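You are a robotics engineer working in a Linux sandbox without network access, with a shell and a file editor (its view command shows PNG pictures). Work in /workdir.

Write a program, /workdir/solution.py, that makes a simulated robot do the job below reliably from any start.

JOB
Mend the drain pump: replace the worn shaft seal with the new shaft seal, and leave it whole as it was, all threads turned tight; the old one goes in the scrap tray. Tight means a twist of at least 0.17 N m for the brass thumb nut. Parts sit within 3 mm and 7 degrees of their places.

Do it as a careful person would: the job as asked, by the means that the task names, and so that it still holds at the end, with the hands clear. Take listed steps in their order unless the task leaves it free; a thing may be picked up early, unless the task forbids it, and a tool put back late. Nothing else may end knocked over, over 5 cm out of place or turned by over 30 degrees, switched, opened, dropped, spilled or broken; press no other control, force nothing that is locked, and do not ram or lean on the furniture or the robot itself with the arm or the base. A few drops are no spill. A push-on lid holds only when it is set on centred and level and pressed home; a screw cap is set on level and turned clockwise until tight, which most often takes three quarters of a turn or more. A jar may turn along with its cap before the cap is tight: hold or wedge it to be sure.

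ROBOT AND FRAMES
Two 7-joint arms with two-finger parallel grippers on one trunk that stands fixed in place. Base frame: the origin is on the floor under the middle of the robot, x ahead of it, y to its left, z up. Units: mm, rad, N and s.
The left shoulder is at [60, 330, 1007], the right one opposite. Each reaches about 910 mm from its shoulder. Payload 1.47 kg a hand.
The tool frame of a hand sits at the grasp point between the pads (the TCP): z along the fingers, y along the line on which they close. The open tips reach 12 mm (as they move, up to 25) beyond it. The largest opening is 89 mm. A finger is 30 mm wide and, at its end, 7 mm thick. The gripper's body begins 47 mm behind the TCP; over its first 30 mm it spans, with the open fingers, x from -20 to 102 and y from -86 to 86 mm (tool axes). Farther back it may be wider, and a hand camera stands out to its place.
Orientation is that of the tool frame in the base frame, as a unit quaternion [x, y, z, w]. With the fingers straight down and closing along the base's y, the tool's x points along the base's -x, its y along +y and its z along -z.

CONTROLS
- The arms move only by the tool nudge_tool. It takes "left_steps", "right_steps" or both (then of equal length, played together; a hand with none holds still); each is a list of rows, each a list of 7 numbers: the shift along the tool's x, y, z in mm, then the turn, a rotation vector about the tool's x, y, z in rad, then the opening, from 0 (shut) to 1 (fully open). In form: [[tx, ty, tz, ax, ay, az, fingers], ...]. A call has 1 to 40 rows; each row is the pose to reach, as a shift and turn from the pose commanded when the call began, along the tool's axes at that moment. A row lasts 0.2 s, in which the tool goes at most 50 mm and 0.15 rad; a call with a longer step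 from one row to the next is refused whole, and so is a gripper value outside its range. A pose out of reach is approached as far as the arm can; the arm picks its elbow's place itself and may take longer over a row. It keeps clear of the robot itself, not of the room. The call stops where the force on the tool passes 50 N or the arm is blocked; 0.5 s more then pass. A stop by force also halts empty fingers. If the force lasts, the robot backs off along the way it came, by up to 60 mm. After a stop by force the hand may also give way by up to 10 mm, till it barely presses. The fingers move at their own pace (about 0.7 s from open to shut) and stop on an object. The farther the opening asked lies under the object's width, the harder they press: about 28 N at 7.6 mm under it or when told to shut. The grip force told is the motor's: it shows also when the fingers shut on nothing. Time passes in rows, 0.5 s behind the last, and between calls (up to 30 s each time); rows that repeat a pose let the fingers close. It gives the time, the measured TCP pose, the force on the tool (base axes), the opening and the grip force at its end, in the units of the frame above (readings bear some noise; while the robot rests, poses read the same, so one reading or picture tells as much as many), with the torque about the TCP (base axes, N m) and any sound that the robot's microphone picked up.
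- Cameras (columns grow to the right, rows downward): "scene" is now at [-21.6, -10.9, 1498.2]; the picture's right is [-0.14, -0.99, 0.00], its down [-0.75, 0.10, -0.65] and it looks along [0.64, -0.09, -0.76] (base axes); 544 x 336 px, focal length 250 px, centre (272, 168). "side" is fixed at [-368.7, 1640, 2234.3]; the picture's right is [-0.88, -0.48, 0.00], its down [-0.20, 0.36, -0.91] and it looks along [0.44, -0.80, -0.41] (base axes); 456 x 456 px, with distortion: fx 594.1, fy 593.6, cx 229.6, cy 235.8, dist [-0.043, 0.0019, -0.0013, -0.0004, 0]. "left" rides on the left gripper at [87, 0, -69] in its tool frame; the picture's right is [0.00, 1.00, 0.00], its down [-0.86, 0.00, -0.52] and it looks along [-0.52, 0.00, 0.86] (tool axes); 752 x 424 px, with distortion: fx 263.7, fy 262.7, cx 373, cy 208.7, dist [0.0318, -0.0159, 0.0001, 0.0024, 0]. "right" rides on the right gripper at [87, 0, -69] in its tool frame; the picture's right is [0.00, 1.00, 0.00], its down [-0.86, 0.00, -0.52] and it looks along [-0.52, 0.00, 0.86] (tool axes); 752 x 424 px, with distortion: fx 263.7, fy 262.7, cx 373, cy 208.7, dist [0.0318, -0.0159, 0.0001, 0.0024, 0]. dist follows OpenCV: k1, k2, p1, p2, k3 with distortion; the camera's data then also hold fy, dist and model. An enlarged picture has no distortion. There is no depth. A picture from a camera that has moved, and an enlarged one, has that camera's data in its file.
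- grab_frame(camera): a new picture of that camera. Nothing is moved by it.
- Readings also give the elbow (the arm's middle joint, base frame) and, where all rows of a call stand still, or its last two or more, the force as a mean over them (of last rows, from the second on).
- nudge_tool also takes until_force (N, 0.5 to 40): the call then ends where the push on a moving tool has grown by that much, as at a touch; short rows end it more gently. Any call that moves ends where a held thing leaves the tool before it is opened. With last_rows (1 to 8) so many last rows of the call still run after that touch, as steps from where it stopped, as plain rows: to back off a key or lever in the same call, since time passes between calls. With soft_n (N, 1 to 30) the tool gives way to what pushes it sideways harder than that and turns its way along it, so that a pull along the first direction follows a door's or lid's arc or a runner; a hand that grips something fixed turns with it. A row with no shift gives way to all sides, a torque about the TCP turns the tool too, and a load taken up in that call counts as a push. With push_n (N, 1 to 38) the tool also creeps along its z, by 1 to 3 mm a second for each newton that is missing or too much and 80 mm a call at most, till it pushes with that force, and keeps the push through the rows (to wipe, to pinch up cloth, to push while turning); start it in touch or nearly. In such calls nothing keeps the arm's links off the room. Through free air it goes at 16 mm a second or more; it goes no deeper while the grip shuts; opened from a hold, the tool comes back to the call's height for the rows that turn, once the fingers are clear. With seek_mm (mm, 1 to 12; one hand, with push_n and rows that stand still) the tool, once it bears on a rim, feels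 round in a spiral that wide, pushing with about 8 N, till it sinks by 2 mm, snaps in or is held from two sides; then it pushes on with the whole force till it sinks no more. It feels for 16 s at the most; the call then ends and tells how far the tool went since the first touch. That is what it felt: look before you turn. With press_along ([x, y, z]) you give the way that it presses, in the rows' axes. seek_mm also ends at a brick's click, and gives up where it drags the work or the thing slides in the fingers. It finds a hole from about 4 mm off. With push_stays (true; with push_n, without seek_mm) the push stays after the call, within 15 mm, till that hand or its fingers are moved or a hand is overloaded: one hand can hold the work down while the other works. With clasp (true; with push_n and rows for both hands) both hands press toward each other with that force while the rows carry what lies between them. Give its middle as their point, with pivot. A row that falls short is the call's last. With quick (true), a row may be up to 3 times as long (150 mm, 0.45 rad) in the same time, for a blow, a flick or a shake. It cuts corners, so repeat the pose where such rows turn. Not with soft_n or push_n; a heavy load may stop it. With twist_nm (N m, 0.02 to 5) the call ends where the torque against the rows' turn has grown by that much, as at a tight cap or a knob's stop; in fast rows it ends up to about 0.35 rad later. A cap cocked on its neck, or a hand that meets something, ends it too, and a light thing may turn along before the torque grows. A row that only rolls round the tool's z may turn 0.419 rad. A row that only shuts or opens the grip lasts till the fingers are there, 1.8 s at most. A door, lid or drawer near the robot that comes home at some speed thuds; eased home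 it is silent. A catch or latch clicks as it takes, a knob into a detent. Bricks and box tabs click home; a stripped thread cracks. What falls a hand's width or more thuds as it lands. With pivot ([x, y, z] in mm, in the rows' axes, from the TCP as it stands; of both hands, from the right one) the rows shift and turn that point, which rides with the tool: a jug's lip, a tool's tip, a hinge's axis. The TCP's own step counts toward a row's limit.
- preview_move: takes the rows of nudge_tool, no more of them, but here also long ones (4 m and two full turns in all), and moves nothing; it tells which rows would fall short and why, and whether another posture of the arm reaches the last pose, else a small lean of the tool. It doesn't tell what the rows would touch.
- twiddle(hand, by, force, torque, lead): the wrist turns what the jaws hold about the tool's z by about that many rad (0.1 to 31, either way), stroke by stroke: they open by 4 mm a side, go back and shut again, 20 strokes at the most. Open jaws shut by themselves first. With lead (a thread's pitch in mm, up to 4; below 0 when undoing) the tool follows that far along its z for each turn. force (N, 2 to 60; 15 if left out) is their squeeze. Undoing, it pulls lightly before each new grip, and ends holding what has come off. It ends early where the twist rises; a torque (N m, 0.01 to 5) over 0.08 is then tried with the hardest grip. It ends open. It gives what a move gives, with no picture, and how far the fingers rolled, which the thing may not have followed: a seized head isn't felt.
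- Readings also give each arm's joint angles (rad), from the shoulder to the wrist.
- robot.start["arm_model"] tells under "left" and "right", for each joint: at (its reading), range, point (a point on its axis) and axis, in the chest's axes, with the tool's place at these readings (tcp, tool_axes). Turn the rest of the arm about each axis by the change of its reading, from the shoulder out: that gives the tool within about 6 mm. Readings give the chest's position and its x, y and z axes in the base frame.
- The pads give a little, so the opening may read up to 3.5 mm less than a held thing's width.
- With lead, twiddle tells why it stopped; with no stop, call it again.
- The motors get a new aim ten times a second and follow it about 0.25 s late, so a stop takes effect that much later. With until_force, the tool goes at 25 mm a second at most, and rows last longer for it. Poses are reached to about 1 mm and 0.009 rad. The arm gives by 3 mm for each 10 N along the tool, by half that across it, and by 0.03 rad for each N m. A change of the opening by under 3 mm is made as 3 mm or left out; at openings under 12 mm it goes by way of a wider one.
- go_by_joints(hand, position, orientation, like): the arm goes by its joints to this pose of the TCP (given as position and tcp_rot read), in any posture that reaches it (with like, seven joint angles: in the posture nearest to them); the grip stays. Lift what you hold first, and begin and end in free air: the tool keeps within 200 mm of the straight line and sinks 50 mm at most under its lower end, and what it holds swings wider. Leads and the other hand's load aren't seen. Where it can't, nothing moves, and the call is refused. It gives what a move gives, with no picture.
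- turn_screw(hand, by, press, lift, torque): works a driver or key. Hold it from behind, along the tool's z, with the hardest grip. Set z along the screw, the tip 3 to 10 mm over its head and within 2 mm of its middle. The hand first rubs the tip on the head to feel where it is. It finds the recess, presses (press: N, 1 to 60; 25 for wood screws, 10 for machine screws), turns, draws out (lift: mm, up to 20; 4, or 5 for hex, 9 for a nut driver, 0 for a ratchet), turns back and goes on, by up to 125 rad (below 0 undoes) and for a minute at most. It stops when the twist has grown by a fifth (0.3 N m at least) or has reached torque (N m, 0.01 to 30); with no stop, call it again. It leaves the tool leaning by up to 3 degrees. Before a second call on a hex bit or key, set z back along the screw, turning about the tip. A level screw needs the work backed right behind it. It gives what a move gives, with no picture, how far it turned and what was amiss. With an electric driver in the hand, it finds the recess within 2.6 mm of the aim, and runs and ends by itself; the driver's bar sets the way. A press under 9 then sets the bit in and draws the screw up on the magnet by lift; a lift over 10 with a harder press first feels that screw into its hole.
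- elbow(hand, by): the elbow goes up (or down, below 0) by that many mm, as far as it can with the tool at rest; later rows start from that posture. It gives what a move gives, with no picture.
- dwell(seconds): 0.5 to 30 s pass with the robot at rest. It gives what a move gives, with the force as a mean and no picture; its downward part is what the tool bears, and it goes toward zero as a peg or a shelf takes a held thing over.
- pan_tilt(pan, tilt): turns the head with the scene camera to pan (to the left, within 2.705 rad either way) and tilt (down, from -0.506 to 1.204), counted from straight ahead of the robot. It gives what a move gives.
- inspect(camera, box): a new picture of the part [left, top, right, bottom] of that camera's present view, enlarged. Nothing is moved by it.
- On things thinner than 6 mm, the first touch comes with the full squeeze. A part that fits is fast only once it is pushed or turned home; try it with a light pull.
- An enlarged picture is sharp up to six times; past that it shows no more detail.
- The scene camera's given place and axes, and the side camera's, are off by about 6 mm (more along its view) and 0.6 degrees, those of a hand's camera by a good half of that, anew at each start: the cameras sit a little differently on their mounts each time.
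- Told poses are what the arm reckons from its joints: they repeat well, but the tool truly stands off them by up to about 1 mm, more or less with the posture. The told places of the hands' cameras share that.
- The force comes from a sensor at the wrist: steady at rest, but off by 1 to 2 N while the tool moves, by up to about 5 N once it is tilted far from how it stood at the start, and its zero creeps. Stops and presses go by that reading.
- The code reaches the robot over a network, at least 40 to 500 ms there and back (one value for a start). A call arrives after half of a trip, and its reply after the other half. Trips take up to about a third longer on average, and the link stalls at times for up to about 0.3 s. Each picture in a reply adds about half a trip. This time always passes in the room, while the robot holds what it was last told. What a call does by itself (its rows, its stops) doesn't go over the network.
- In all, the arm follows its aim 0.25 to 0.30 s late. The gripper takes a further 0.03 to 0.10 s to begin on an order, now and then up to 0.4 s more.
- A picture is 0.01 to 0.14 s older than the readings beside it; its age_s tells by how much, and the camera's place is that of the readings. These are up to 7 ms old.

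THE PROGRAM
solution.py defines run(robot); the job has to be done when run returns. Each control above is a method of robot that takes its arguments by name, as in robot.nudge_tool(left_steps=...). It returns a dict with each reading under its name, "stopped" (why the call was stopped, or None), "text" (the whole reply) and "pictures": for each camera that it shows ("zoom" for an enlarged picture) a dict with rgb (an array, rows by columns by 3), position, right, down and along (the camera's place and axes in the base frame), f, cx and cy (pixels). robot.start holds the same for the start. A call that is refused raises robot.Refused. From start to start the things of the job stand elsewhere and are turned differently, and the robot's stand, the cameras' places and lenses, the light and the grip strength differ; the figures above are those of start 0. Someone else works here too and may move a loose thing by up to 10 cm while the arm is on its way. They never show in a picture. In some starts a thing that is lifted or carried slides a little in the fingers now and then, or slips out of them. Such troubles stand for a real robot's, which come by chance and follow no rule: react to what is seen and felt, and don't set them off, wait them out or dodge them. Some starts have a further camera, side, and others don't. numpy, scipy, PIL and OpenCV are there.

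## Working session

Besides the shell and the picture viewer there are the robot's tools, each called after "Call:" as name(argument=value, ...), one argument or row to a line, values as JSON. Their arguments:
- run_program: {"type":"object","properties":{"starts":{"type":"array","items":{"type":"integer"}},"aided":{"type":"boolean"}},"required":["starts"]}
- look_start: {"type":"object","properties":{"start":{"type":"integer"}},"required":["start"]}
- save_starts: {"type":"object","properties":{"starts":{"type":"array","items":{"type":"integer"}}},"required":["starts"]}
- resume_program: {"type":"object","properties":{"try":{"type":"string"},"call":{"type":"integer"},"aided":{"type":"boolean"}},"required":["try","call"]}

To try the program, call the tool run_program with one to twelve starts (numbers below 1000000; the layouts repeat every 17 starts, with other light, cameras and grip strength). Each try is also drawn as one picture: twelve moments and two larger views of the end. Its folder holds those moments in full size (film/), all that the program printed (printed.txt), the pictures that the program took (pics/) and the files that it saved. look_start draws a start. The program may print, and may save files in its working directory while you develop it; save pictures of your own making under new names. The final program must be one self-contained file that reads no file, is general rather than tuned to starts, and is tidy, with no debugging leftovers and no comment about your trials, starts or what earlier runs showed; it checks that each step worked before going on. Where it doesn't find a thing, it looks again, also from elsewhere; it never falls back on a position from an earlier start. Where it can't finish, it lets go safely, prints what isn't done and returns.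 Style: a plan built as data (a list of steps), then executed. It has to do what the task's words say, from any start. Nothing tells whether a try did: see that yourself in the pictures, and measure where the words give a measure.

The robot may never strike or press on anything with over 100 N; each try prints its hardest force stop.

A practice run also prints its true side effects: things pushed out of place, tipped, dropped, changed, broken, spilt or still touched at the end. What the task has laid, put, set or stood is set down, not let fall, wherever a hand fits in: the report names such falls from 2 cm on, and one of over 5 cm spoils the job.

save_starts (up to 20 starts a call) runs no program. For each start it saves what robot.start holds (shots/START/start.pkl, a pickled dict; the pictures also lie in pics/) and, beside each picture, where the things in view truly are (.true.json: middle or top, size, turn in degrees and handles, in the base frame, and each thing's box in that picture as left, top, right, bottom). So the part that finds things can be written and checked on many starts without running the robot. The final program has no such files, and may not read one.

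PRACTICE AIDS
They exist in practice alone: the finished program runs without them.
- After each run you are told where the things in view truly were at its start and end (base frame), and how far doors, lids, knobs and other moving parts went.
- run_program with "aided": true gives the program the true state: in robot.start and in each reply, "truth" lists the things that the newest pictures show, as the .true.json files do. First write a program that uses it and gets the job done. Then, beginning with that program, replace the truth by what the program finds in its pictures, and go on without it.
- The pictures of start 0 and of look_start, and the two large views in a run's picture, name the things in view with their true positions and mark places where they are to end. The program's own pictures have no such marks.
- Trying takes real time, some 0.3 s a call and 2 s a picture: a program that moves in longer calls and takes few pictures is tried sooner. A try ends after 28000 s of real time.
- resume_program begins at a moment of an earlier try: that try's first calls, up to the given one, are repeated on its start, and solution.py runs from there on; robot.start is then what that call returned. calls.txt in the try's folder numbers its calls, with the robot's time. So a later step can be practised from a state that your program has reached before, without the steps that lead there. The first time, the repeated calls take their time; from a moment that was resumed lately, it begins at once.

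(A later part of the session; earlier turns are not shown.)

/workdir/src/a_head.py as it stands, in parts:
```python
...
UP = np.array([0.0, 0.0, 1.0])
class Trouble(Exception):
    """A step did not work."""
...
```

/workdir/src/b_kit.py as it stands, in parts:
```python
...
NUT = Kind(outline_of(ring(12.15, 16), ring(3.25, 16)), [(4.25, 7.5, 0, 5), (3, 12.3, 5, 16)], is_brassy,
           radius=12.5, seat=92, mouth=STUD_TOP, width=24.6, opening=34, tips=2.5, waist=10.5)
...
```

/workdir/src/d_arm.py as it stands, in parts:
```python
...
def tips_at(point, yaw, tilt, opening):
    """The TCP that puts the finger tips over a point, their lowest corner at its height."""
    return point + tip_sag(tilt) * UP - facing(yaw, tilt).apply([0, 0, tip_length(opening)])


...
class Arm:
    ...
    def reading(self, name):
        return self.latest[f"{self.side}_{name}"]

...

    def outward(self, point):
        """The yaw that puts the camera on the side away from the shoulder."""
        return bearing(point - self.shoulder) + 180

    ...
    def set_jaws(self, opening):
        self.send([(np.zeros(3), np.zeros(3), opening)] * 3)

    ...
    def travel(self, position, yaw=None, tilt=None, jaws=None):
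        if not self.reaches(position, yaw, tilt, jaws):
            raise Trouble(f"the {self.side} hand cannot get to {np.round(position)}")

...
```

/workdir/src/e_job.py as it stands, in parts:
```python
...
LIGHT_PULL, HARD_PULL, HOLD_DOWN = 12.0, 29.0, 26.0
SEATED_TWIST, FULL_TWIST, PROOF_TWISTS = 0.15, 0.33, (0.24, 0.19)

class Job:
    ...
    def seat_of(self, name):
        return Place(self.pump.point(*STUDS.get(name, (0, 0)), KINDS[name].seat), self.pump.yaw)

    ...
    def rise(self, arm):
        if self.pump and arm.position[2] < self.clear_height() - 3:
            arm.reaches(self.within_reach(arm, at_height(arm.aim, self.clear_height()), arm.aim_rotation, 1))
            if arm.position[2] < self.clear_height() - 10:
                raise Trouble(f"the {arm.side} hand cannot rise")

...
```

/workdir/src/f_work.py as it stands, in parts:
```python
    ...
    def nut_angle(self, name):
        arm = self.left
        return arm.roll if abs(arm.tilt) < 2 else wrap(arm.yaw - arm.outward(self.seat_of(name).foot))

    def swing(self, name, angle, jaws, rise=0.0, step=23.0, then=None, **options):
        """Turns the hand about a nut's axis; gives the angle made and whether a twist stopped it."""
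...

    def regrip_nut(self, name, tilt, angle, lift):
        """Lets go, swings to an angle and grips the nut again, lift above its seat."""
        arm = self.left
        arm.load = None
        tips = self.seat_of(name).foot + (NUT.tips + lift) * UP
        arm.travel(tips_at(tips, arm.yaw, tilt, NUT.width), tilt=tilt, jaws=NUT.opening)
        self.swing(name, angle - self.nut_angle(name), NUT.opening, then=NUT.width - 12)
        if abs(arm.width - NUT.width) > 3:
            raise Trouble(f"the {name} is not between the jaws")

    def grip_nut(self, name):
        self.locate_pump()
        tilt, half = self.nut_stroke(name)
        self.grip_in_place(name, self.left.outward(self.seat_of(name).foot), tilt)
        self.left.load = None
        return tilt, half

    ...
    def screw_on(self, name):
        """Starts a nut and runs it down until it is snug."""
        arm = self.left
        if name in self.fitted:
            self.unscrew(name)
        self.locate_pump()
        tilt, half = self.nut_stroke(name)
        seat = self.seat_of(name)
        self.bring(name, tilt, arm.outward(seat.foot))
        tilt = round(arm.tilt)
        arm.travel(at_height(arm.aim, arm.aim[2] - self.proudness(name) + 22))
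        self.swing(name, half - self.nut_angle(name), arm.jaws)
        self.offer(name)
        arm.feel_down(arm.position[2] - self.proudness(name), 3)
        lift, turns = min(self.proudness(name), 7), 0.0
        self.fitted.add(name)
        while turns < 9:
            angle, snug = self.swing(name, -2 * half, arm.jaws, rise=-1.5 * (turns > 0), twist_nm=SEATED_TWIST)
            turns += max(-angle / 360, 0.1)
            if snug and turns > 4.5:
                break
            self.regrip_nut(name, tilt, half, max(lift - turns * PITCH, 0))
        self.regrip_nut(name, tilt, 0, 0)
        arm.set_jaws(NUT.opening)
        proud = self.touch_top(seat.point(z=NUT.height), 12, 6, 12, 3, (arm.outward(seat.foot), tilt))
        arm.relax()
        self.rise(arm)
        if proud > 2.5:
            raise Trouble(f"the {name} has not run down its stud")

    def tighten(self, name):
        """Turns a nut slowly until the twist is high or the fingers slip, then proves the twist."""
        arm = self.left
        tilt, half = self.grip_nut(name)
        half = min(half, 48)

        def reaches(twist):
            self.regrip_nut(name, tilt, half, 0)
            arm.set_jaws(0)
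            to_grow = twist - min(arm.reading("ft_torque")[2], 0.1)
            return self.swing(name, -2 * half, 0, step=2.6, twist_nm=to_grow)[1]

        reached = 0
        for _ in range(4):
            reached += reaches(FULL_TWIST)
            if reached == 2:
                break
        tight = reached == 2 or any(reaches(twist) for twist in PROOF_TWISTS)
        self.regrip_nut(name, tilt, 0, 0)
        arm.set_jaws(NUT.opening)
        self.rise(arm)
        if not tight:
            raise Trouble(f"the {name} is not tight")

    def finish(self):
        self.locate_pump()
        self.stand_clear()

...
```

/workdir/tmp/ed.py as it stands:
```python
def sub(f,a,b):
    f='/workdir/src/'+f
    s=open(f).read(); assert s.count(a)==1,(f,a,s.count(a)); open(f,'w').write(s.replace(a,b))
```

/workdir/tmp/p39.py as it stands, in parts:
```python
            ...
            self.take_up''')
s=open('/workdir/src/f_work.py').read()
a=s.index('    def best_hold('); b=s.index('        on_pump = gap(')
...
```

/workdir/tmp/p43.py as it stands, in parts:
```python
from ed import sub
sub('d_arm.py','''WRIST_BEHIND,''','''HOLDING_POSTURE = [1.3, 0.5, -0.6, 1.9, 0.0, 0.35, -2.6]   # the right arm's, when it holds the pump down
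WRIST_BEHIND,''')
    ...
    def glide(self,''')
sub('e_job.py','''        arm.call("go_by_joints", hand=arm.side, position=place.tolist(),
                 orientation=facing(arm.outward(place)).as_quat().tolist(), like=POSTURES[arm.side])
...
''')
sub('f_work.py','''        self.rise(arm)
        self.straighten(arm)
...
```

```bash
cd /workdir/tmp && cat > p44.py <<'E'
from ed import sub
s=open('/workdir/src/f_work.py').read()
a=s.index('    def tighten(self, name):'); b=s.index('    def finish(self):')
s=s[:a]+'''    def tighten(self, name):
        """Turns a nut on in short steps, reading at rest what twist it stands up to."""
        arm = self.left
        tilt, half = self.grip_nut(name)
        half, twists = min(half, 48), [0.0, 0.0]
        steps = int(2 * half / TIGHTENING_STEP)
        for count in range(32):
            if count % steps == 0:
                self.regrip_nut(name, tilt, half, 0)
            self.swing(name, -TIGHTENING_STEP, 0, step=4)
            twists = sorted([*twists, arm.twist_about(self.seat_of(name).foot)])[-2:]
            if twists[0] >= FULL_TWIST:
                break
        self.leave_nut(name, tilt, 0, 0)
        self.rise(arm)
        if twists[0] < LEAST_TWIST:
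            raise Trouble(f"the {name} is not tight")
        print(f"The {name} stands up to a twist of {twists[0]:.2f} N m.")

'''+s[b:]
open('/workdir/src/f_work.py','w').write(s)
sub('f_work.py','''    def regrip_nut(self, name, tilt, angle, lift):
        """Lets go, swings to an angle and grips the nut again, lift above its seat."""
        arm = self.left
        arm.load = None
        tips = self.seat_of(name).foot + (NUT.tips + lift) * UP
        arm.travel(tips_at(tips, arm.yaw, tilt, NUT.width), tilt=tilt, jaws=NUT.opening)
        self.swing(name, angle - self.nut_angle(name), NUT.opening, then=NUT.width - 12)
        if abs(arm.width - NUT.width) > 3:
''','''    def leave_nut(self, name, tilt, angle, lift, then=None):
        """Lets go of a nut that stands lift above its seat, and swings round it to an angle."""
        arm = self.left
        arm.load = None
        tips = self.seat_of(name).foot + (NUT.tips + lift) * UP
        arm.travel(tips_at(tips, arm.yaw, tilt, NUT.width), tilt=tilt, jaws=NUT.opening)
        self.swing(name, angle - self.nut_angle(name), NUT.opening, then=then)

    def regrip_nut(self, name, tilt, angle, lift):
        self.leave_nut(name, tilt, angle, lift, then=NUT.width - 12)
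        if abs(self.left.width - NUT.width) > 3:
''')
sub('f_work.py','''        self.regrip_nut(name, tilt, 0, 0)
        arm.set_jaws(NUT.opening)
        proud =''','''        self.leave_nut(name, tilt, 0, 0)
        proud =''')
sub('e_job.py','SEATED_TWIST, FULL_TWIST, PROOF_TWISTS = 0.15, 0.33, (0.24, 0.19)','SEATED_TWIST, LEAST_TWIST, FULL_TWIST = 0.15, 0.2, 0.27   # N m\nTIGHTENING_STEP = 12.0')
sub('d_arm.py','''    def outward(self, point):''','''    def twist_about(self, point):
        """The torque on the hand about the upright through a point, in N m."""
        return self.reading("ft_torque")[2] + np.cross(self.position - point, self.force - self.tare)[2] / 1000

    def outward(self, point):''')
E
python3 p44.py; cd ..; grep -n "ft_torque\|def go_by\|def elbow" tmp/mock.py | cut -c1-220; sed -n 26,40p tmp/mock.py | cut -c1-200
```

```text
31:            d.update({h+'_position':H['p'].round(1).tolist(),h+'_tcp_rot':H['r'].as_quat().tolist(),h+'_contact_force':H['F'].tolist(),h+'_ft_torque':[0,0,H['tz']],h+'_grip_width':H['w'],h+'_finger_force':0,
34:    def go_by_joints(s,hand,position,orientation,like):
            s.H[h]=dict(aim=np.array(S[h+'_position'],float),p=np.array(S[h+'_position'],float),r=R.from_quat(S[h+'_tcp_rot']),w=88.8,held=None,F=np.zeros(3),roll=0.,sh=np.add(S['chest position'],S['a
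    def yaw(s,H): return bearing(H['r'].apply([0,1,0]))-90
    def rep(s,stopped=None,text=''):
        d=dict(stopped=stopped,text=text,time=s.t); d['chest position']=S['chest position']
        for h,H in s.H.items():
            d.update({h+'_position':H['p'].round(1).tolist(),h+'_tcp_rot':H['r'].as_quat().tolist(),h+'_contact_force':H['F'].tolist(),h+'_ft_torque':[0,0,H['tz']],h+'_grip_width':H['w'],h+'_finger_fo
                      h+'_joint angles':[0]*6+[np.radians(H['roll'])*(1 if h=='left' else -1)]})
        return d
    def go_by_joints(s,hand,position,orientation,like):
        H=s.H[hand]; H['aim']=np.array(position); H['p']=H['aim'].copy(); H['r']=R.from_quat(orientation); H['roll']=0; s.t+=5; return s.rep()
    def pic(s,h):
        H=s.H[h]; ax=H['r'].apply([[0,1,0],[-.856,0,-.517],[-.517,0,.856]])
        return {**S['pictures'][h],'position':H['p']+H['r'].apply([87,0,-69]),'right':ax[0],'down':ax[1],'along':ax[2]}
    def grab_frame(s,camera): s.t+=.5; return {**s.rep(),'pictures':{camera:s.pic(camera)}}
    def inspect(s,camera,box):
```

```bash
cd /workdir && cat build.sh && ./build.sh dev && wc src/*.py solution.py && cat tmp/mock.py
```

```text
#!/bin/bash
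# ./build.sh [dev]
cd /workdir; cat src/a_head.py src/b_kit.py src/c_see.py src/d_arm.py src/e_job.py src/f_work.py > solution.py
[ "$1" = dev ] && cat src/z_dev.py >> solution.py
python3 -m py_compile solution.py; wc -l solution.py
1712 solution.py
    74    231   1825 src/a_head.py
   152    951   6808 src/b_kit.py
   283   2028  15351 src/c_see.py
   285   1514  12898 src/d_arm.py
   312   1937  16362 src/e_job.py
   547   2561  24382 src/f_work.py
    59    523   4372 src/z_dev.py
  1712   9745  81998 solution.py
  3424  19490 163996 total
import sys,pickle,json,os,time
import numpy as np
from scipy.spatial.transform import Rotation as R
start=int(sys.argv[1]); os.makedirs(f'/workdir/tmp/mock/{start}',exist_ok=True); os.chdir(f'/workdir/tmp/mock/{start}')
G={}; exec(compile(open('/workdir/solution.py').read(),'/workdir/solution.py','exec'),G); globals().update({k:v for k,v in G.items() if not k.startswith('__') and k!='run'})
S=pickle.load(open(f'/workdir/shots/{start}/start.pkl','rb'))
th={}
for c in ('scene','left','right','side'):
    p=f'/workdir/shots/{start}/pics/000_{c}.true.json'
    if os.path.exists(p):
        for t in json.load(open(p))['things']:
            if 'centre' in t: th.setdefault(t['name'],t)
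if 'scrap tray' not in th: th['scrap tray']={'centre':[710,-265],'yaw':0}
P=Place(np.array([*th['back plate']['centre'][:2],740.]),0.)
T=Place(np.array([*th['scrap tray']['centre'][:2],740.]),th['scrap tray']['yaw'])
W={n:Place(P.point(*STUDS.get(n,(0,0)),k.seat),0.) for n,k in KINDS.items()}
W['new seal']=Place(np.array([*th['new shaft seal']['centre'][:2],740.]),0.)
for n in STUDS: W[n].thread=92.
SLIP=[int(a) for a in sys.argv[2:]]
class Refused(Exception): pass
class Rob:
    Refused=Refused
    def __init__(s):
        s.start=S; s.t=0; s.n=0; s.H={}; s.lifts=0
        for h in('left','right'):
            s.H[h]=dict(aim=np.array(S[h+'_position'],float),p=np.array(S[h+'_position'],float),r=R.from_quat(S[h+'_tcp_rot']),w=88.8,held=None,F=np.zeros(3),roll=0.,sh=np.add(S['chest position'],S['arm_model'][h]['point'][0]),tz=0)
    def yaw(s,H): return bearing(H['r'].apply([0,1,0]))-90
    def rep(s,stopped=None,text=''):
        d=dict(stopped=stopped,text=text,time=s.t); d['chest position']=S['chest position']
        for h,H in s.H.items():
            d.update({h+'_position':H['p'].round(1).tolist(),h+'_tcp_rot':H['r'].as_quat().tolist(),h+'_contact_force':H['F'].tolist(),h+'_ft_torque':[0,0,H['tz']],h+'_grip_width':H['w'],h+'_finger_force':0,
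                      h+'_joint angles':[0]*6+[np.radians(H['roll'])*(1 if h=='left' else -1)]})
        return d
    def go_by_joints(s,hand,position,orientation,like):
        H=s.H[hand]; H['aim']=np.array(position); H['p']=H['aim'].copy(); H['r']=R.from_quat(orientation); H['roll']=0; s.t+=5; return s.rep()
    def pic(s,h):
        H=s.H[h]; ax=H['r'].apply([[0,1,0],[-.856,0,-.517],[-.517,0,.856]])
        return {**S['pictures'][h],'position':H['p']+H['r'].apply([87,0,-69]),'right':ax[0],'down':ax[1],'along':ax[2]}
    def grab_frame(s,camera): s.t+=.5; return {**s.rep(),'pictures':{camera:s.pic(camera)}}
    def inspect(s,camera,box):
        assert 0<=box[0]<box[2]<=752 and 0<=box[1]<box[3]<=424,box
        s.t+=.5; return {'text':'','stopped':None,'pictures':{'zoom':s.pic(camera)}}
    def support(s,n,foot):
        if n in STUDS:
            for k,st in STUDS.items():
                if gap(foot,P.point(*st))<3: return 740+getattr(W[n],'thread',97.7)
        elif gap(foot,P.foot)<3: return 740+KINDS[n].seat
        if gap(foot,T.foot)<45: return 744
        return 740
    def nudge_tool(s,left_steps=None,right_steps=None,until_force=None,twist_nm=None,quick=False):
        h='left' if left_steps else 'right'; rows=np.array(left_steps or right_steps); H=s.H[h]; s.n+=1
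        assert 1<=len(rows)<=40,len(rows)
        if twist_nm is not None: assert .02<=twist_nm<=5
        prev=np.zeros(7); k=3 if quick else 1
        for r in rows:
            d=(R.from_rotvec(prev[3:6]).inv()*R.from_rotvec(r[3:6])).as_rotvec(); pure=np.abs(d[:2]).max()<1e-6 and np.linalg.norm(r[:3]-prev[:3])<1e-6
            assert np.linalg.norm(r[:3]-prev[:3])<=50*k and np.linalg.norm(d)<=max(.15*k,.419*pure)+1e-6 and 0<=r[6]<=1,(prev,r)
            prev=r
        a0,r0=H['aim'],H['r']; stopped=None; text=''
        for r in rows:
            s.t+=.2; y0=s.yaw(H); o0=bearing(H['aim']-H['sh'])
            H['aim']=a0+r0.apply(r[:3]); H['r']=r0*R.from_rotvec(r[3:6]); dy=wrap(s.yaw(H)-y0); H['roll']+=dy-wrap(bearing(H['aim']-H['sh'])-o0)
            if abs(H['roll'])>172: print('ROLL',h,H['roll'],'call',G['_T']['n'])
            along=H['r'].apply(UP); wr=H['aim']-247*along-H['sh']
            if 648.8-np.hypot(wr@along,np.linalg.norm(np.cross(wr,along))-76)<-1: print('REACH',h,H['aim'],'call',G['_T']['n'])
            w=r[6]*88.8; H['p']=H['aim'].copy(); H['F']=np.zeros(3); n=H['held']
            if n and w>KINDS[n].width+1:
                sp=s.support(n,W[n].foot)
                if W[n].foot[2]-sp>3: print('DROP',n,W[n].foot[2]-sp)
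                W[n].foot[2]=sp; H['held']=n=None
            if n:
                foot=H['p']+H['r'].apply(H['rel']); W[n].yaw+=dy
                if n in STUDS and any(gap(foot,P.point(*st))<3 for st in STUDS.values()) and W[n].foot[2]<740+98:
                    t0=getattr(W[n],'thread',97.7); t=t0+dy/360; H['tz']=0
                    if t<92: t=92; stopped='the torque grew' if twist_nm else None
                    W[n].thread=min(t,97.7)
                    if t<97.7:
                        e=740+t-foot[2]; H['p'][2]+=e; foot[2]+=e; H['F'][2]=1.4*e
                e=s.support(n,foot)-foot[2]
                if e>0:
                    H['p'][2]+=e; foot[2]+=e; H['F'][2]=1.4*e
                    if n=='cap' and e>9 and gap(foot,P.foot)<3: text='heard: snap'
                if W[n].foot[2]<790<=foot[2] and gap(foot,P.foot)>100:
                    s.lifts+=1
                    if s.lifts in SLIP: print('SLIP',n); H['held']=None; foot[2]=740; foot[0]+=8; H['w']=w
                W[n].foot=foot
            else:
                tip=H['p']+H['r'].apply([0,0,tip_length(max(w,min(H['w'],56)))]); low=tip[2]-15*np.sqrt(max(0,1-along[2]**2))
                c=[m for m in W if gap(W[m].foot,tip)<8 and W[m].foot[2]+KINDS[m].height>low>W[m].foot[2] and w<KINDS[m].width<H['w'] and m!=s.H['left' if h=='right' else 'right']['held']]
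                if c and not rows[:,:3].any() or c and c[0] in STUDS:
                    n=H['held']=max(c,key=lambda m:W[m].foot[2]+KINDS[m].height); H['rel']=H['r'].inv().apply(W[n].foot-H['p']); H['w']=KINDS[n].width-1
                else:
                    H['w']=w; tops=[740]+[W[m].foot[2]+KINDS[m].height for m in W if gap(W[m].foot,tip)<8 and w<KINDS[m].width]+[788]*(gap(tip,P.foot)<85 and h=='right')
                    e=max(tops)-low
                    if e>0: H['p'][2]+=e; H['F'][2]=1.4*e
            if until_force and H['F'][2]>until_force: stopped='push grew; row\'s line'; H['aim']=H['p'].copy(); H['F']*=0
            if H['F'][2]>45: print('HIT',h,H['p'],G['_T']['n'])
            if stopped: break
        s.t+=.8
        return s.rep(stopped,text)
cp=lambda p:Place(p.foot.copy(),p.yaw)
G['spot_pump']=lambda v,m,h:(cp(P),.5)
G['calibrate']=lambda v,p:(np.zeros(6),cp(P),.5)
G['search']=lambda v,o,near,r,y,c=1:[cp(P)]
G['fit']=lambda v,o,p,turns=False,rises=False:(cp(p),.6)
G['spot_tray']=lambda v,n,r:(cp(T),1.) if gap(n,T.foot)<220 else (None,0.)
def sp(v,kind,near,radius,rises=False):
    out=[]
    for n,p in W.items():
        if KINDS[n] is kind and gap(p.foot,near.foot)<radius and p.foot[2]<750:
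            u,w=v.pixels(p.foot)
            if 0<u<752 and 0<w<424: out.append((Place(at_height(p.foot,near.foot[2]),near.yaw+wrap(p.yaw-near.yaw,kind.period or 1)),.6))
            else: print('OUT OF VIEW',n,u,w)
    return out
def up(v,kind,near):
    if near.foot[2]>P.foot[2]+40: return near,.8
    r=sp(v,kind,near,14); return r[0] if r else (near,0.)
G['spot_upright']=up
G['sightings']=lambda vs,kind,near:sorted([p.point(z=kind.height/2) for n,p in W.items() if KINDS[n] is kind and all(0<v.pixels(p.foot)[0]<752 and 0<v.pixels(p.foot)[1]<424 for v in vs)],key=lambda q:gap(q,near))
G['spot_pose']=lambda vs,kind,m:(Pose(m,UP),.8)
r=Rob(); t0=time.time(); G['run'](r)
print(start,'sim %.0f s'%r.t,'nudges',r.n,'calls',G['_T']['n'],'cpu %.0f'%(time.time()-t0),'off:',{n:(p.foot-P.point(*STUDS.get(n,(0,0)),KINDS[n].seat)).round(0).tolist() for n,p in W.items() if n!='worn seal' and np.linalg.norm(p.foot-P.point(*STUDS.get(n,(0,0)),KINDS[n].seat))>1.5},'worn-tray',(W['worn seal'].foot-T.foot).round(0))
```

```bash
cd /workdir && cat src/f_work.py
```

```text
    # ---- handling parts

    def shut_on(self, arm, kind, target, yaw, tilt, widths):
        """Comes down round a part and shuts on it; tells whether the jaws stop in a range of widths."""
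        self.hover(arm, target, yaw, tilt, kind.opening + 6 * (arm is self.right))
        arm.travel(target + (kind.slack + 8 + abs(tilt) / 6) * UP)
        arm.zero_force()
        if not arm.shift(target - arm.aim, step=5, until_force=6):
            arm.set_jaws(0)
            if min(widths) - 3.5 < arm.width < max(widths) + 2.5:
                return True
            arm.set_jaws(kind.opening + 6)
        self.rise(arm)
        return False

    def grip(self, arm, name, place, yaw, tilt):
        """Takes hold of an upright part; tells whether it has it."""
        kind = KINDS[name]
        target = tips_at(place.foot + kind.tips * UP, yaw, tilt, kind.width)
        if self.shut_on(arm, kind, target, yaw, tilt, [kind.width]):
            self.take_up(arm, name, place)
        return arm.load is not None

    def grip_in_place(self, name, yaw, tilt):
        self.last_seen[name] = self.seat_of(name).foot
        if not self.grip(self.left, name, self.seat_of(name), yaw, tilt):
            self.fitted.discard(name)
            raise Trouble(f"the {name} is not between the jaws")
        self.fitted.add(name)

    def take_up(self, arm, name, place):
        foot = arm.rotation.inv().apply(place.foot - arm.position) * [1, 0, 1]
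        arm.load = Load(name, KINDS[name], foot, place.yaw - arm.yaw, arm.width)
        self.loose.pop(name, None)

    def release(self, arm):
        kind, arm.load = arm.load.kind, None
        arm.relax()
        arm.set_jaws(kind.opening)
        self.rise(arm)

    def pull(self, arm, limit):
        """Pulls up to a height, hard if the pump is held down; tells whether the hand was held up.
        Far out, the shoulder is strong enough only with the elbow swung down."""
        if not self.pinned:
            return arm.bear(+1, limit, LIGHT_PULL)
        self.press_on_flange()
        held_up = arm.bear(+1, limit, HARD_PULL)
        if held_up:
            arm.move_elbow(-60)
            self.press_on_flange()
            held_up = arm.bear(+1, limit, HARD_PULL)
            arm.move_elbow(60)
        return held_up

    def draw_up(self, arm, height):
        """Pulls the held part straight up until its foot is at a height; lets go of it if it sticks."""
        name, start, foot = arm.load.name, arm.position[2], arm.carried.foot
        if self.pull(arm, start + height - foot[2]):
            arm.bear(-1, start, 2)
            self.release(arm)
            if gap(foot, self.seat_of(name).foot) < 5:
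                self.fitted.add(name)
            raise Trouble(f"the {name} does not come off")
        self.fitted.discard(name)

    def pick(self, arm, name, least_tilt=0):
        """Takes a part from the board."""
        for _ in range(4):
            place = self.find(name, arm)
            stance = self.stance(arm, name, place, least_tilt)
            if stance is None:
                raise Trouble(f"the {arm.side} hand cannot get at the {name}")
            if self.grip(arm, name, place, *stance):
                return
        raise Trouble(f"the {name} could not be gripped")

    def set_down(self, arm, foot, yaw):
        load = arm.load
        target = foot - facing(yaw, arm.tilt).apply(load.foot)
        self.carry(arm, foot, yaw)
        if arm.aim[2] > target[2] + load.kind.slack + 10:
            arm.travel(target + (load.kind.slack + 4) * UP)
        arm.zero_force()
        if not arm.feel_down(target[2] - 12, 2.5) or arm.position[2] > target[2] + load.kind.slack + 1:
            raise Trouble(f"the {load.name} found no footing")
        self.loose[load.name] = Place(foot, yaw + load.yaw)
        self.release(arm)

    def park(self, arm):
        """Leaves the part in a hand on the board."""
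        name = arm.load.name
        if name not in PARKING:
            self.unpin()
        yaw = self.home_yaw if arm is self.left else arm.outward(self.pump.point(HAND_OVER_X))
        self.set_down(arm, *self.free_spot(arm, name, [[(yaw, arm.tilt)]]))

    def best_hold(self, arm, name, pose):
        """The best way to take a part as it lies: the yaw, the tilt, and its waist in the tool frame."""
        kind, bulk, options = KINDS[name], self.bulk(name), []
        waist, floor = kind.along(pose, kind.waist), min(self.board, kind.underside(pose) + 2)
        flanged = kind.girth > kind.width / 2 + 2
        for yaw, tilt in product(bearing(pose.axis) + np.arange(0, 360, 15), STEEP_TILTS):
            rotation, twist = facing(yaw, tilt), abs(wrap(yaw - arm.outward(waist)))
            axis = rotation.inv().apply(pose.axis)
            askew = min(abs(axis[1]), np.hypot(axis[0], axis[2]))
            if twist > 150 or (abs(axis[1]) > 0.15 and not kind.small) or (flanged and axis[2] > -0.99):
                continue
            cost = righting(axis)[1].lean / 10 + 6 * askew + (abs(tilt) + twist / 2) / 50
            for aside, depth in product((-8, 0, 8), (3,) if flanged else (3, 7)):
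                held = np.array([aside, 0, tip_length(kind.width) - depth])
                if waist[2] - tip_sag(tilt, depth, aside) > floor + 1:
                    room = self.room_at(arm, kind, waist - rotation.apply(held), rotation, bulk)
                    if room > 0.3:
                        options.append((cost + 1.5 * max(0, 6 - room) + (abs(aside) - depth) / 4, yaw, tilt, held))
        if not options:
            raise Trouble(f"the {name} lies where the fingers cannot get at it")
        return min(options, key=lambda option: option[0])[1:]

    def stand_up(self, name, pose):
        """Takes a part as it lies, turns it as far toward upright as the hand can, and sets it on the board."""
        kind, arm = KINDS[name], self.handy(pose.middle)
        yaw, tilt, held = self.best_hold(arm, name, pose)
        end_tilt, landed = righting(facing(yaw, tilt).inv().apply(pose.axis))
        again, across = [], 0.0
        if landed.lean > 25:
            again, across = [STEEP_TILTS[0], STEEP_TILTS[-1]], wrap(bearing(landed.axis), 180)
        yaws = arm.outward(self.pump.point(HAND_OVER_X)) + np.array([0, 45, -45])
        spot, end_yaw = self.free_spot(arm, name, [[(y - across, end_tilt), *product([y], again)] for y in yaws])
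        target = kind.along(pose, kind.waist) - facing(yaw, tilt).apply(held)
        widths = [kind.height, np.hypot(kind.width, kind.height)] if kind.small else [kind.width]
        if not self.shut_on(arm, kind, target, yaw, tilt, widths):
            return
        sag = max(tip_sag(end_tilt, tip_length(kind.width) - held[2], held[0]),
                  kind.along(landed, kind.waist)[2] - kind.underside(landed))
        arm.load = Load(name, kind, held - sag * facing(0, end_tilt).inv().apply(UP), 0.0, arm.width)
        if gap(pose.middle, self.pump.foot) < 66:
            self.draw_up(arm, self.board + STUD_TOP + kind.girth)
        top = max(self.clear_height(kind) + 10, arm.aim[2])
        arm.reaches(at_height(arm.aim, top))
        arm.travel(at_height(spot - facing(end_yaw, end_tilt).apply(arm.load.foot), top), end_yaw, end_tilt)
        self.set_down(arm, spot, end_yaw)
        del self.loose[name]

    def bring(self, name, tilt, yaw):
        """Fetches a part and holds it, true in the fingers, over its seat."""
        kind, arm = KINDS[name], self.left
        place = self.loose.get(name) or self.find(name)
        if self.stance(arm, name, place, tilt, tilt) is None:
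            self.pick(self.right, name)
            self.park(self.right)
        for tries_left in (2, 1, 0):
            self.pick(arm, name, tilt)
            if kind.period:
                yaw = self.home_yaw + wrap(self.pump.yaw - arm.load.yaw - self.home_yaw, kind.period)
            self.carry(arm, self.seat_of(name).foot, yaw)
            if not tries_left or self.sits_true(arm):
                return
            self.park(arm)

    def offer(self, name):
        """Lowers the held part onto its shaft or studs, feeling round if it is caught on top."""
        kind, arm = KINDS[name], self.left
        mouth = at_height(self.seat_of(name).foot, self.board + kind.mouth) - arm.aim_rotation.apply(arm.load.foot)
        arm.travel(mouth + 8 * UP)
        arm.zero_force()
        offsets = [np.zeros(3)] + [1.3 * heading(a) for a in (0, 180, 60, 240, 120, 300)]
        for offset in offsets + [2.6 * heading(a) for a in range(0, 360, 45)]:
            if not arm.reaches(mouth + offset + 3 * UP):
                break
            arm.feel_down(mouth[2] - 6, 12 if kind.straddle else 6)
            if arm.position[2] < mouth[2] - 2.5:
                return
            arm.relax()
        raise Trouble(f"the {name} does not go on")

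    def proudness(self, name):
        """How far the held part's foot stands above its seat."""
        return self.left.carried.foot[2] - self.seat_of(name).foot[2]

    def lean(self, point, top, opening, margin=10):
        """The least tilt with which the left hand works at a point of the pump, up to a height."""
        for tilt in TILTS:
            tcp = at_height(tips_at(point, self.home_yaw, tilt, opening), top)
            if self.left.spare_reach(tcp, facing(self.home_yaw, tilt)) > margin:
                return tilt
        raise Trouble("the pump is out of reach")

    def touch_top(self, top, above, below, opening, force, stance=None):
        """Brings the finger tips down on something; gives how far over the expected top they stopped."""
        arm = self.left
        yaw, tilt = stance or (self.home_yaw, self.lean(top, self.clear_height(), opening, 3))
        target = tips_at(top, yaw, tilt, opening)
        self.hover(arm, target, yaw, tilt, opening)
        arm.travel(target + above * UP)
        arm.zero_force()
        if not arm.feel_down(target[2] - below, force):
            raise Trouble("the finger tips met nothing")
        return arm.position[2] - target[2]

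    def pin(self):
        """The right hand holds the pump down by the front of its flange."""
        if self.pinned:
            return
        arm, yaw, tilt = self.right, self.pump.yaw + 15, -35
        rotation = facing(yaw, tilt)
        contact = self.pump.point(z=FLANGE_TOP) - 60 * heading(yaw)
        target = contact - rotation.apply([15, 0, tip_length(0)])
        self.rise(self.left)
        if gap(self.left.position, self.pump.foot) < 120:
            self.hover(self.left, self.pump.point(*PARKING["cover"]), self.home_yaw, 0)
        self.rest(arm)
        arm.set_jaws(0)
        arm.repose(target + rotation.apply([0, 0, -140]), yaw, tilt, HOLDING_POSTURE)
        self.pinned = True
        arm.travel(target + rotation.apply([0, 0, -4]) + 6 * UP)
        arm.zero_force()
        if not arm.feel_down(target[2] - 6, 3):
            raise Trouble("the right hand did not find the flange")

    def press_on_flange(self):
        if not self.right.bear(-1, self.right.position[2] - 6, HOLD_DOWN):
            raise Trouble("the right hand is off the flange")

    def unpin(self):
        if self.pinned:
            arm, self.pinned = self.right, False
            arm.bear(+1, arm.position[2] + 4, LIGHT_PULL)
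            arm.resync()
            arm.reaches(arm.aim + arm.aim_rotation.apply([0, 0, -110]) + 100 * heading(self.pump.yaw - 90))
            self.rest(arm)

    # ---- nuts

    def nut_stroke(self, name):
        """The tilt and half stroke with which the left hand reaches round a nut."""
        arm, seat = self.left, self.seat_of(name).foot
        for tilt, half in STROKES:
            yaws = arm.outward(seat) + np.array([-half, half])
            if all(arm.spare_reach(tips_at(seat + 32 * UP, yaw, tilt, NUT.width), facing(yaw, tilt)) > 6
                   for yaw in yaws):
                return tilt, half
        raise Trouble(f"the {name} is out of reach")

    def nut_angle(self, name):
        arm = self.left
        return arm.roll if abs(arm.tilt) < 2 else wrap(arm.yaw - arm.outward(self.seat_of(name).foot))

    def swing(self, name, angle, jaws, rise=0.0, step=23.0, then=None, **options):
        """Turns the hand about a nut's axis; gives the angle made and whether a twist stopped it."""
        arm, before = self.left, self.nut_angle(name)
        if abs(arm.tilt) < 2:
            rows = arm.swing_rows(angle, None, jaws, rise, step)
        else:
            rows = arm.swing_rows(angle, self.seat_of(name).foot, jaws, rise, min(step, 20))
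            options["quick"] = step > 8
        stopped = arm.send(rows + ([] if then is None else [(*rows[-1][:2], then)]), **options)
        if stopped and "torque" not in stopped:
            raise Trouble(f"turning the {name} was stopped: {stopped}")
        return self.nut_angle(name) - before, bool(stopped)

    def leave_nut(self, name, tilt, angle, lift, then=None):
        """Lets go of a nut that stands lift above its seat, and swings round it to an angle."""
        arm = self.left
        arm.load = None
        tips = self.seat_of(name).foot + (NUT.tips + lift) * UP
        arm.travel(tips_at(tips, arm.yaw, tilt, NUT.width), tilt=tilt, jaws=NUT.opening)
        self.swing(name, angle - self.nut_angle(name), NUT.opening, then=then)

    def regrip_nut(self, name, tilt, angle, lift):
        self.leave_nut(name, tilt, angle, lift, then=NUT.width - 12)
        if abs(self.left.width - NUT.width) > 3:
            raise Trouble(f"the {name} is not between the jaws")

    def grip_nut(self, name):
        self.locate_pump()
        tilt, half = self.nut_stroke(name)
        self.grip_in_place(name, self.left.outward(self.seat_of(name).foot), tilt)
        self.left.load = None
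        return tilt, half

    # ---- the steps of the plan

    def get_ready(self):
        self.straighten(self.right)
        self.straighten(self.left)

    def find_pump(self):
        for x, y in FIRST_LOOKS:
            middle = np.array([x, y, np.median(BENCH_HEIGHTS)])
            place, share = spot_pump(self.look_over(self.left, middle), middle, BENCH_HEIGHTS)
            if share > 0.33:
                self.pump = place
                return
        raise Trouble("the pump is not to be seen")

    def measure_pump(self):
        """Calibrates the left camera on the pump, and takes the pump's height by touch."""
        arm, views = self.left, []
        arm.mount = np.zeros(6)
        position = self.pump.point(z=185) + 20 * heading(arm.outward(self.pump.foot))
        for turn in (-90, 0, 90):
            yaw = self.home_yaw + turn
            self.hover(arm, self.within_reach(arm, position, facing(yaw)), yaw, 0, FULL_OPENING)
            views.append(arm.zoom(self.pump.foot, 100, PUMP_TOP))
        mount, place, share = calibrate(views, self.pump)
        if share < 0.33 or abs(place.yaw - self.pump.yaw) > 4:
            self.find_pump()
            raise Trouble("the pictures of the pump do not agree")
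        arm.mount, self.pump = mount, place
        error = self.touch_top(self.pump.point(z=PUMP_TOP), 25, 25, 16, 3)
        self.pump.foot[2] += error
        arm.mount[:3] += views[0].axes @ (error * UP)
        arm.relax()
        self.rise(arm)

    def survey(self):
        """Calibrates the right camera on the pump, and finds the tray and the new seal."""
        view = self.look_over(self.right, self.pump.point(-10, -60))
        guess = search(view, WHOLE_PUMP, self.pump.foot, 20, [self.pump.yaw])[0]
        seen, share = fit(view, WHOLE_PUMP, guess, turns=True, rises=True)
        if share > 0.25:
            self.right.mount[:3] += view.axes @ (self.pump.foot - seen.foot)
        self.locate_tray()
        self.find("new seal", self.right)

    def unscrew(self, name):
        arm = self.left
        if name not in self.fitted:
            self.recover(name)
        if name not in self.fitted:
            return
        tilt, half = self.grip_nut(name)
        turns = tried = 0.0
        while turns < 14:
            self.regrip_nut(name, tilt, -half, min(turns * PITCH, 6))
            turns += self.swing(name, 2 * half, arm.jaws)[0] / 360
            if turns - tried > 0.55 and turns > 3:
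                tried, height = turns, arm.position[2]
                arm.shift(5 * UP, still=2)
                if arm.position[2] - height > 2.2 and arm.force[2] - arm.tare[2] > -3:
                    break
        else:
            raise Trouble(f"the {name} does not come off")
        foot = arm.position + arm.rotation.apply([0, 0, tip_length(NUT.width)])
        self.take_up(arm, name, Place(foot - (NUT.tips + tip_sag(tilt)) * UP))
        self.fitted.remove(name)
        arm.shift(10 * UP)
        self.swing(name, -self.nut_angle(name), arm.jaws)
        self.park(arm)

    def take_off(self, name):
        kind, arm = KINDS[name], self.left
        if name not in self.fitted:
            self.recover(name)
        if name not in self.fitted:
            return
        if not kind.straddle:
            self.unpin()
        self.locate_pump()
        if kind.straddle and not self.pinned:
            self.pin()
            self.locate_pump()
        self.grip_in_place(name, self.home_yaw, self.lean(self.seat_of(name).foot, self.clear_height(kind), kind.width))
        self.draw_up(arm, self.board + kind.mouth + 4)
        self.park(arm)

    def recover(self, name):
        """After a slip on the way from the pump: the part lies loose, or else it is back where it was."""
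        try:
            self.find(name)
        except Missing:
            self.fitted.add(name)

    def is_scrapped(self, name):
        self.locate_tray()
        if not self.confirm(name):
            middle = self.seek(name).middle
            if self.in_tray(middle):
                self.loose[name] = Place(at_height(middle, self.board + TRAY_FLOOR))
        return name in self.loose and self.in_tray(self.loose[name].foot)

    def scrap(self, name):
        if self.is_scrapped(name):
            return
        floor = Place(self.tray.point(z=TRAY_FLOOR))
        arm = self.left if self.stance(self.left, name, floor, 0, 0) else self.right
        stance = self.stance(arm, name, floor)
        if stance is None:
            raise Trouble("the scrap tray is out of reach")
        self.pick(arm, name, stance[1])
        self.set_down(arm, floor.foot, (self.stance(arm, name, floor, arm.tilt, arm.tilt) or stance)[0])
        if not self.is_scrapped(name):
            raise Trouble(f"the {name} is not in the tray")

    def put_on(self, name):
        kind, arm = KINDS[name], self.left
        self.locate_pump()
        seat, proud = self.seat_of(name), kind.mouth - kind.seat
        arm.heard.clear()
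        if name not in self.fitted:
            self.bring(name, self.lean(seat.foot, self.clear_height(kind), kind.width), self.home_yaw)
            self.offer(name)
            arm.feel_down(arm.position[2] - self.proudness(name) - 4, 18 if kind.straddle else 6)
            proud = self.proudness(name)
            if proud > 2 and not kind.straddle:
                raise Trouble(f"the {name} does not go down")
            self.fitted.add(name)
            self.release(arm)
        if kind.straddle:
            self.press_home(name, max(proud, 0))

    def press_home(self, name, proud):
        """Presses a push fit with the finger tips, as hard as it needs, and checks its height."""
        kind, arm = KINDS[name], self.left
        proud = self.touch_top(self.seat_of(name).point(z=kind.height), proud + 10, 5, kind.straddle, 22)
        home = arm.position[2] - proud
        for force in (29, 36):
            if arm.position[2] - home > 0.8 or (name == "cap" and not arm.heard):
                arm.bear(-1, home - 5, force)
        proud = arm.position[2] - home
        arm.relax()
        self.rise(arm)
        if proud > 2:
            raise Trouble(f"the {name} stands {proud:.1f} mm proud")

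    def screw_on(self, name):
        """Starts a nut and runs it down until it is snug."""
        arm = self.left
        if name in self.fitted:
            self.unscrew(name)
        self.locate_pump()
        tilt, half = self.nut_stroke(name)
        seat = self.seat_of(name)
        self.bring(name, tilt, arm.outward(seat.foot))
        tilt = round(arm.tilt)
        arm.travel(at_height(arm.aim, arm.aim[2] - self.proudness(name) + 22))
        self.swing(name, half - self.nut_angle(name), arm.jaws)
        self.offer(name)
        arm.feel_down(arm.position[2] - self.proudness(name), 3)
        lift, turns = min(self.proudness(name), 7), 0.0
        self.fitted.add(name)
        while turns < 9:
            angle, snug = self.swing(name, -2 * half, arm.jaws, rise=-1.5 * (turns > 0), twist_nm=SEATED_TWIST)
            turns += max(-angle / 360, 0.1)
            if snug and turns > 4.5:
                break
            self.regrip_nut(name, tilt, half, max(lift - turns * PITCH, 0))
        self.leave_nut(name, tilt, 0, 0)
        proud = self.touch_top(seat.point(z=NUT.height), 12, 6, 12, 3, (arm.outward(seat.foot), tilt))
        arm.relax()
        self.rise(arm)
        if proud > 2.5:
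            raise Trouble(f"the {name} has not run down its stud")

    def tighten(self, name):
        """Turns a nut on in short steps, reading at rest what twist it stands up to."""
        arm = self.left
        tilt, half = self.grip_nut(name)
        half, twists = min(half, 48), [0.0, 0.0]
        steps = int(2 * half / TIGHTENING_STEP)
        for count in range(32):
            if count % steps == 0:
                self.regrip_nut(name, tilt, half, 0)
            self.swing(name, -TIGHTENING_STEP, 0, step=4)
            twists = sorted([*twists, arm.twist_about(self.seat_of(name).foot)])[-2:]
            if twists[0] >= FULL_TWIST:
                break
        self.leave_nut(name, tilt, 0, 0)
        self.rise(arm)
        if twists[0] < LEAST_TWIST:
            raise Trouble(f"the {name} is not tight")
        print(f"The {name} stands up to a twist of {twists[0]:.2f} N m.")

    def finish(self):
        self.locate_pump()
        self.stand_clear()

    def stand_clear(self):
        self.make_safe()
        self.rest(self.left)
        self.rest(self.right)

    def make_safe(self):
        """Leaves both hands empty and above the work."""
        for arm in (self.left, self.right):
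            if arm is self.right:
                self.unpin()
            if arm.load:
                arm.relax()
                if gap(arm.carried.foot, self.seat_of(arm.load.name).foot) < 10:
                    self.draw_up(arm, self.board + arm.load.kind.mouth + arm.load.kind.slack)
                self.park(arm)
            elif self.pump and arm.position[2] < self.clear_height() - 3:
                arm.relax()
                arm.set_jaws(min(arm.width + 10, FULL_OPENING))
                self.rise(arm)


PLAN = [
    (Job.get_ready,),
    (Job.find_pump,),
    (Job.measure_pump,),
    (Job.survey,),
    *[(Job.unscrew, nut) for nut in STUDS],
    *[(Job.take_off, part) for part in ("cover", "cap", "impeller", "back plate", "worn seal")],
    (Job.scrap, "worn seal"),
    *[(Job.put_on, part) for part in ("new seal", "back plate", "impeller", "cap", "cover")],
    *[(Job.screw_on, nut) for nut in STUDS],
    *[(Job.tighten, nut) for nut in STUDS],
    (Job.finish,),
]
ATTEMPTS = 6


def describe(step):
    return " ".join([step[0].__name__.replace("_", " "), *step[1:]])


def attempt(job, action, *arguments):
    """Runs an action; tells whether it worked."""
    try:
        action(job, *arguments)
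        return True
    except (Trouble, job.robot.Refused) as trouble:
        print(f"{describe((action, *arguments))}: {trouble}")
        return False


def carry_out(job, step):
    """Tries a step a few times, with empty hands each time; tells whether it was done."""
    for _ in range(ATTEMPTS):
        if attempt(job, *step):
            return True
        if not any(attempt(job, Job.make_safe) for _ in range(3)):
            break
    return False


def run(robot):
    job = Job(robot)
    for number, step in enumerate(PLAN):
        if not carry_out(job, step):
            attempt(job, Job.stand_clear)
            print("Not done: " + "; ".join(describe(left_over) for left_over in PLAN[number:]))
            return
    print("The pump is mended.")
```

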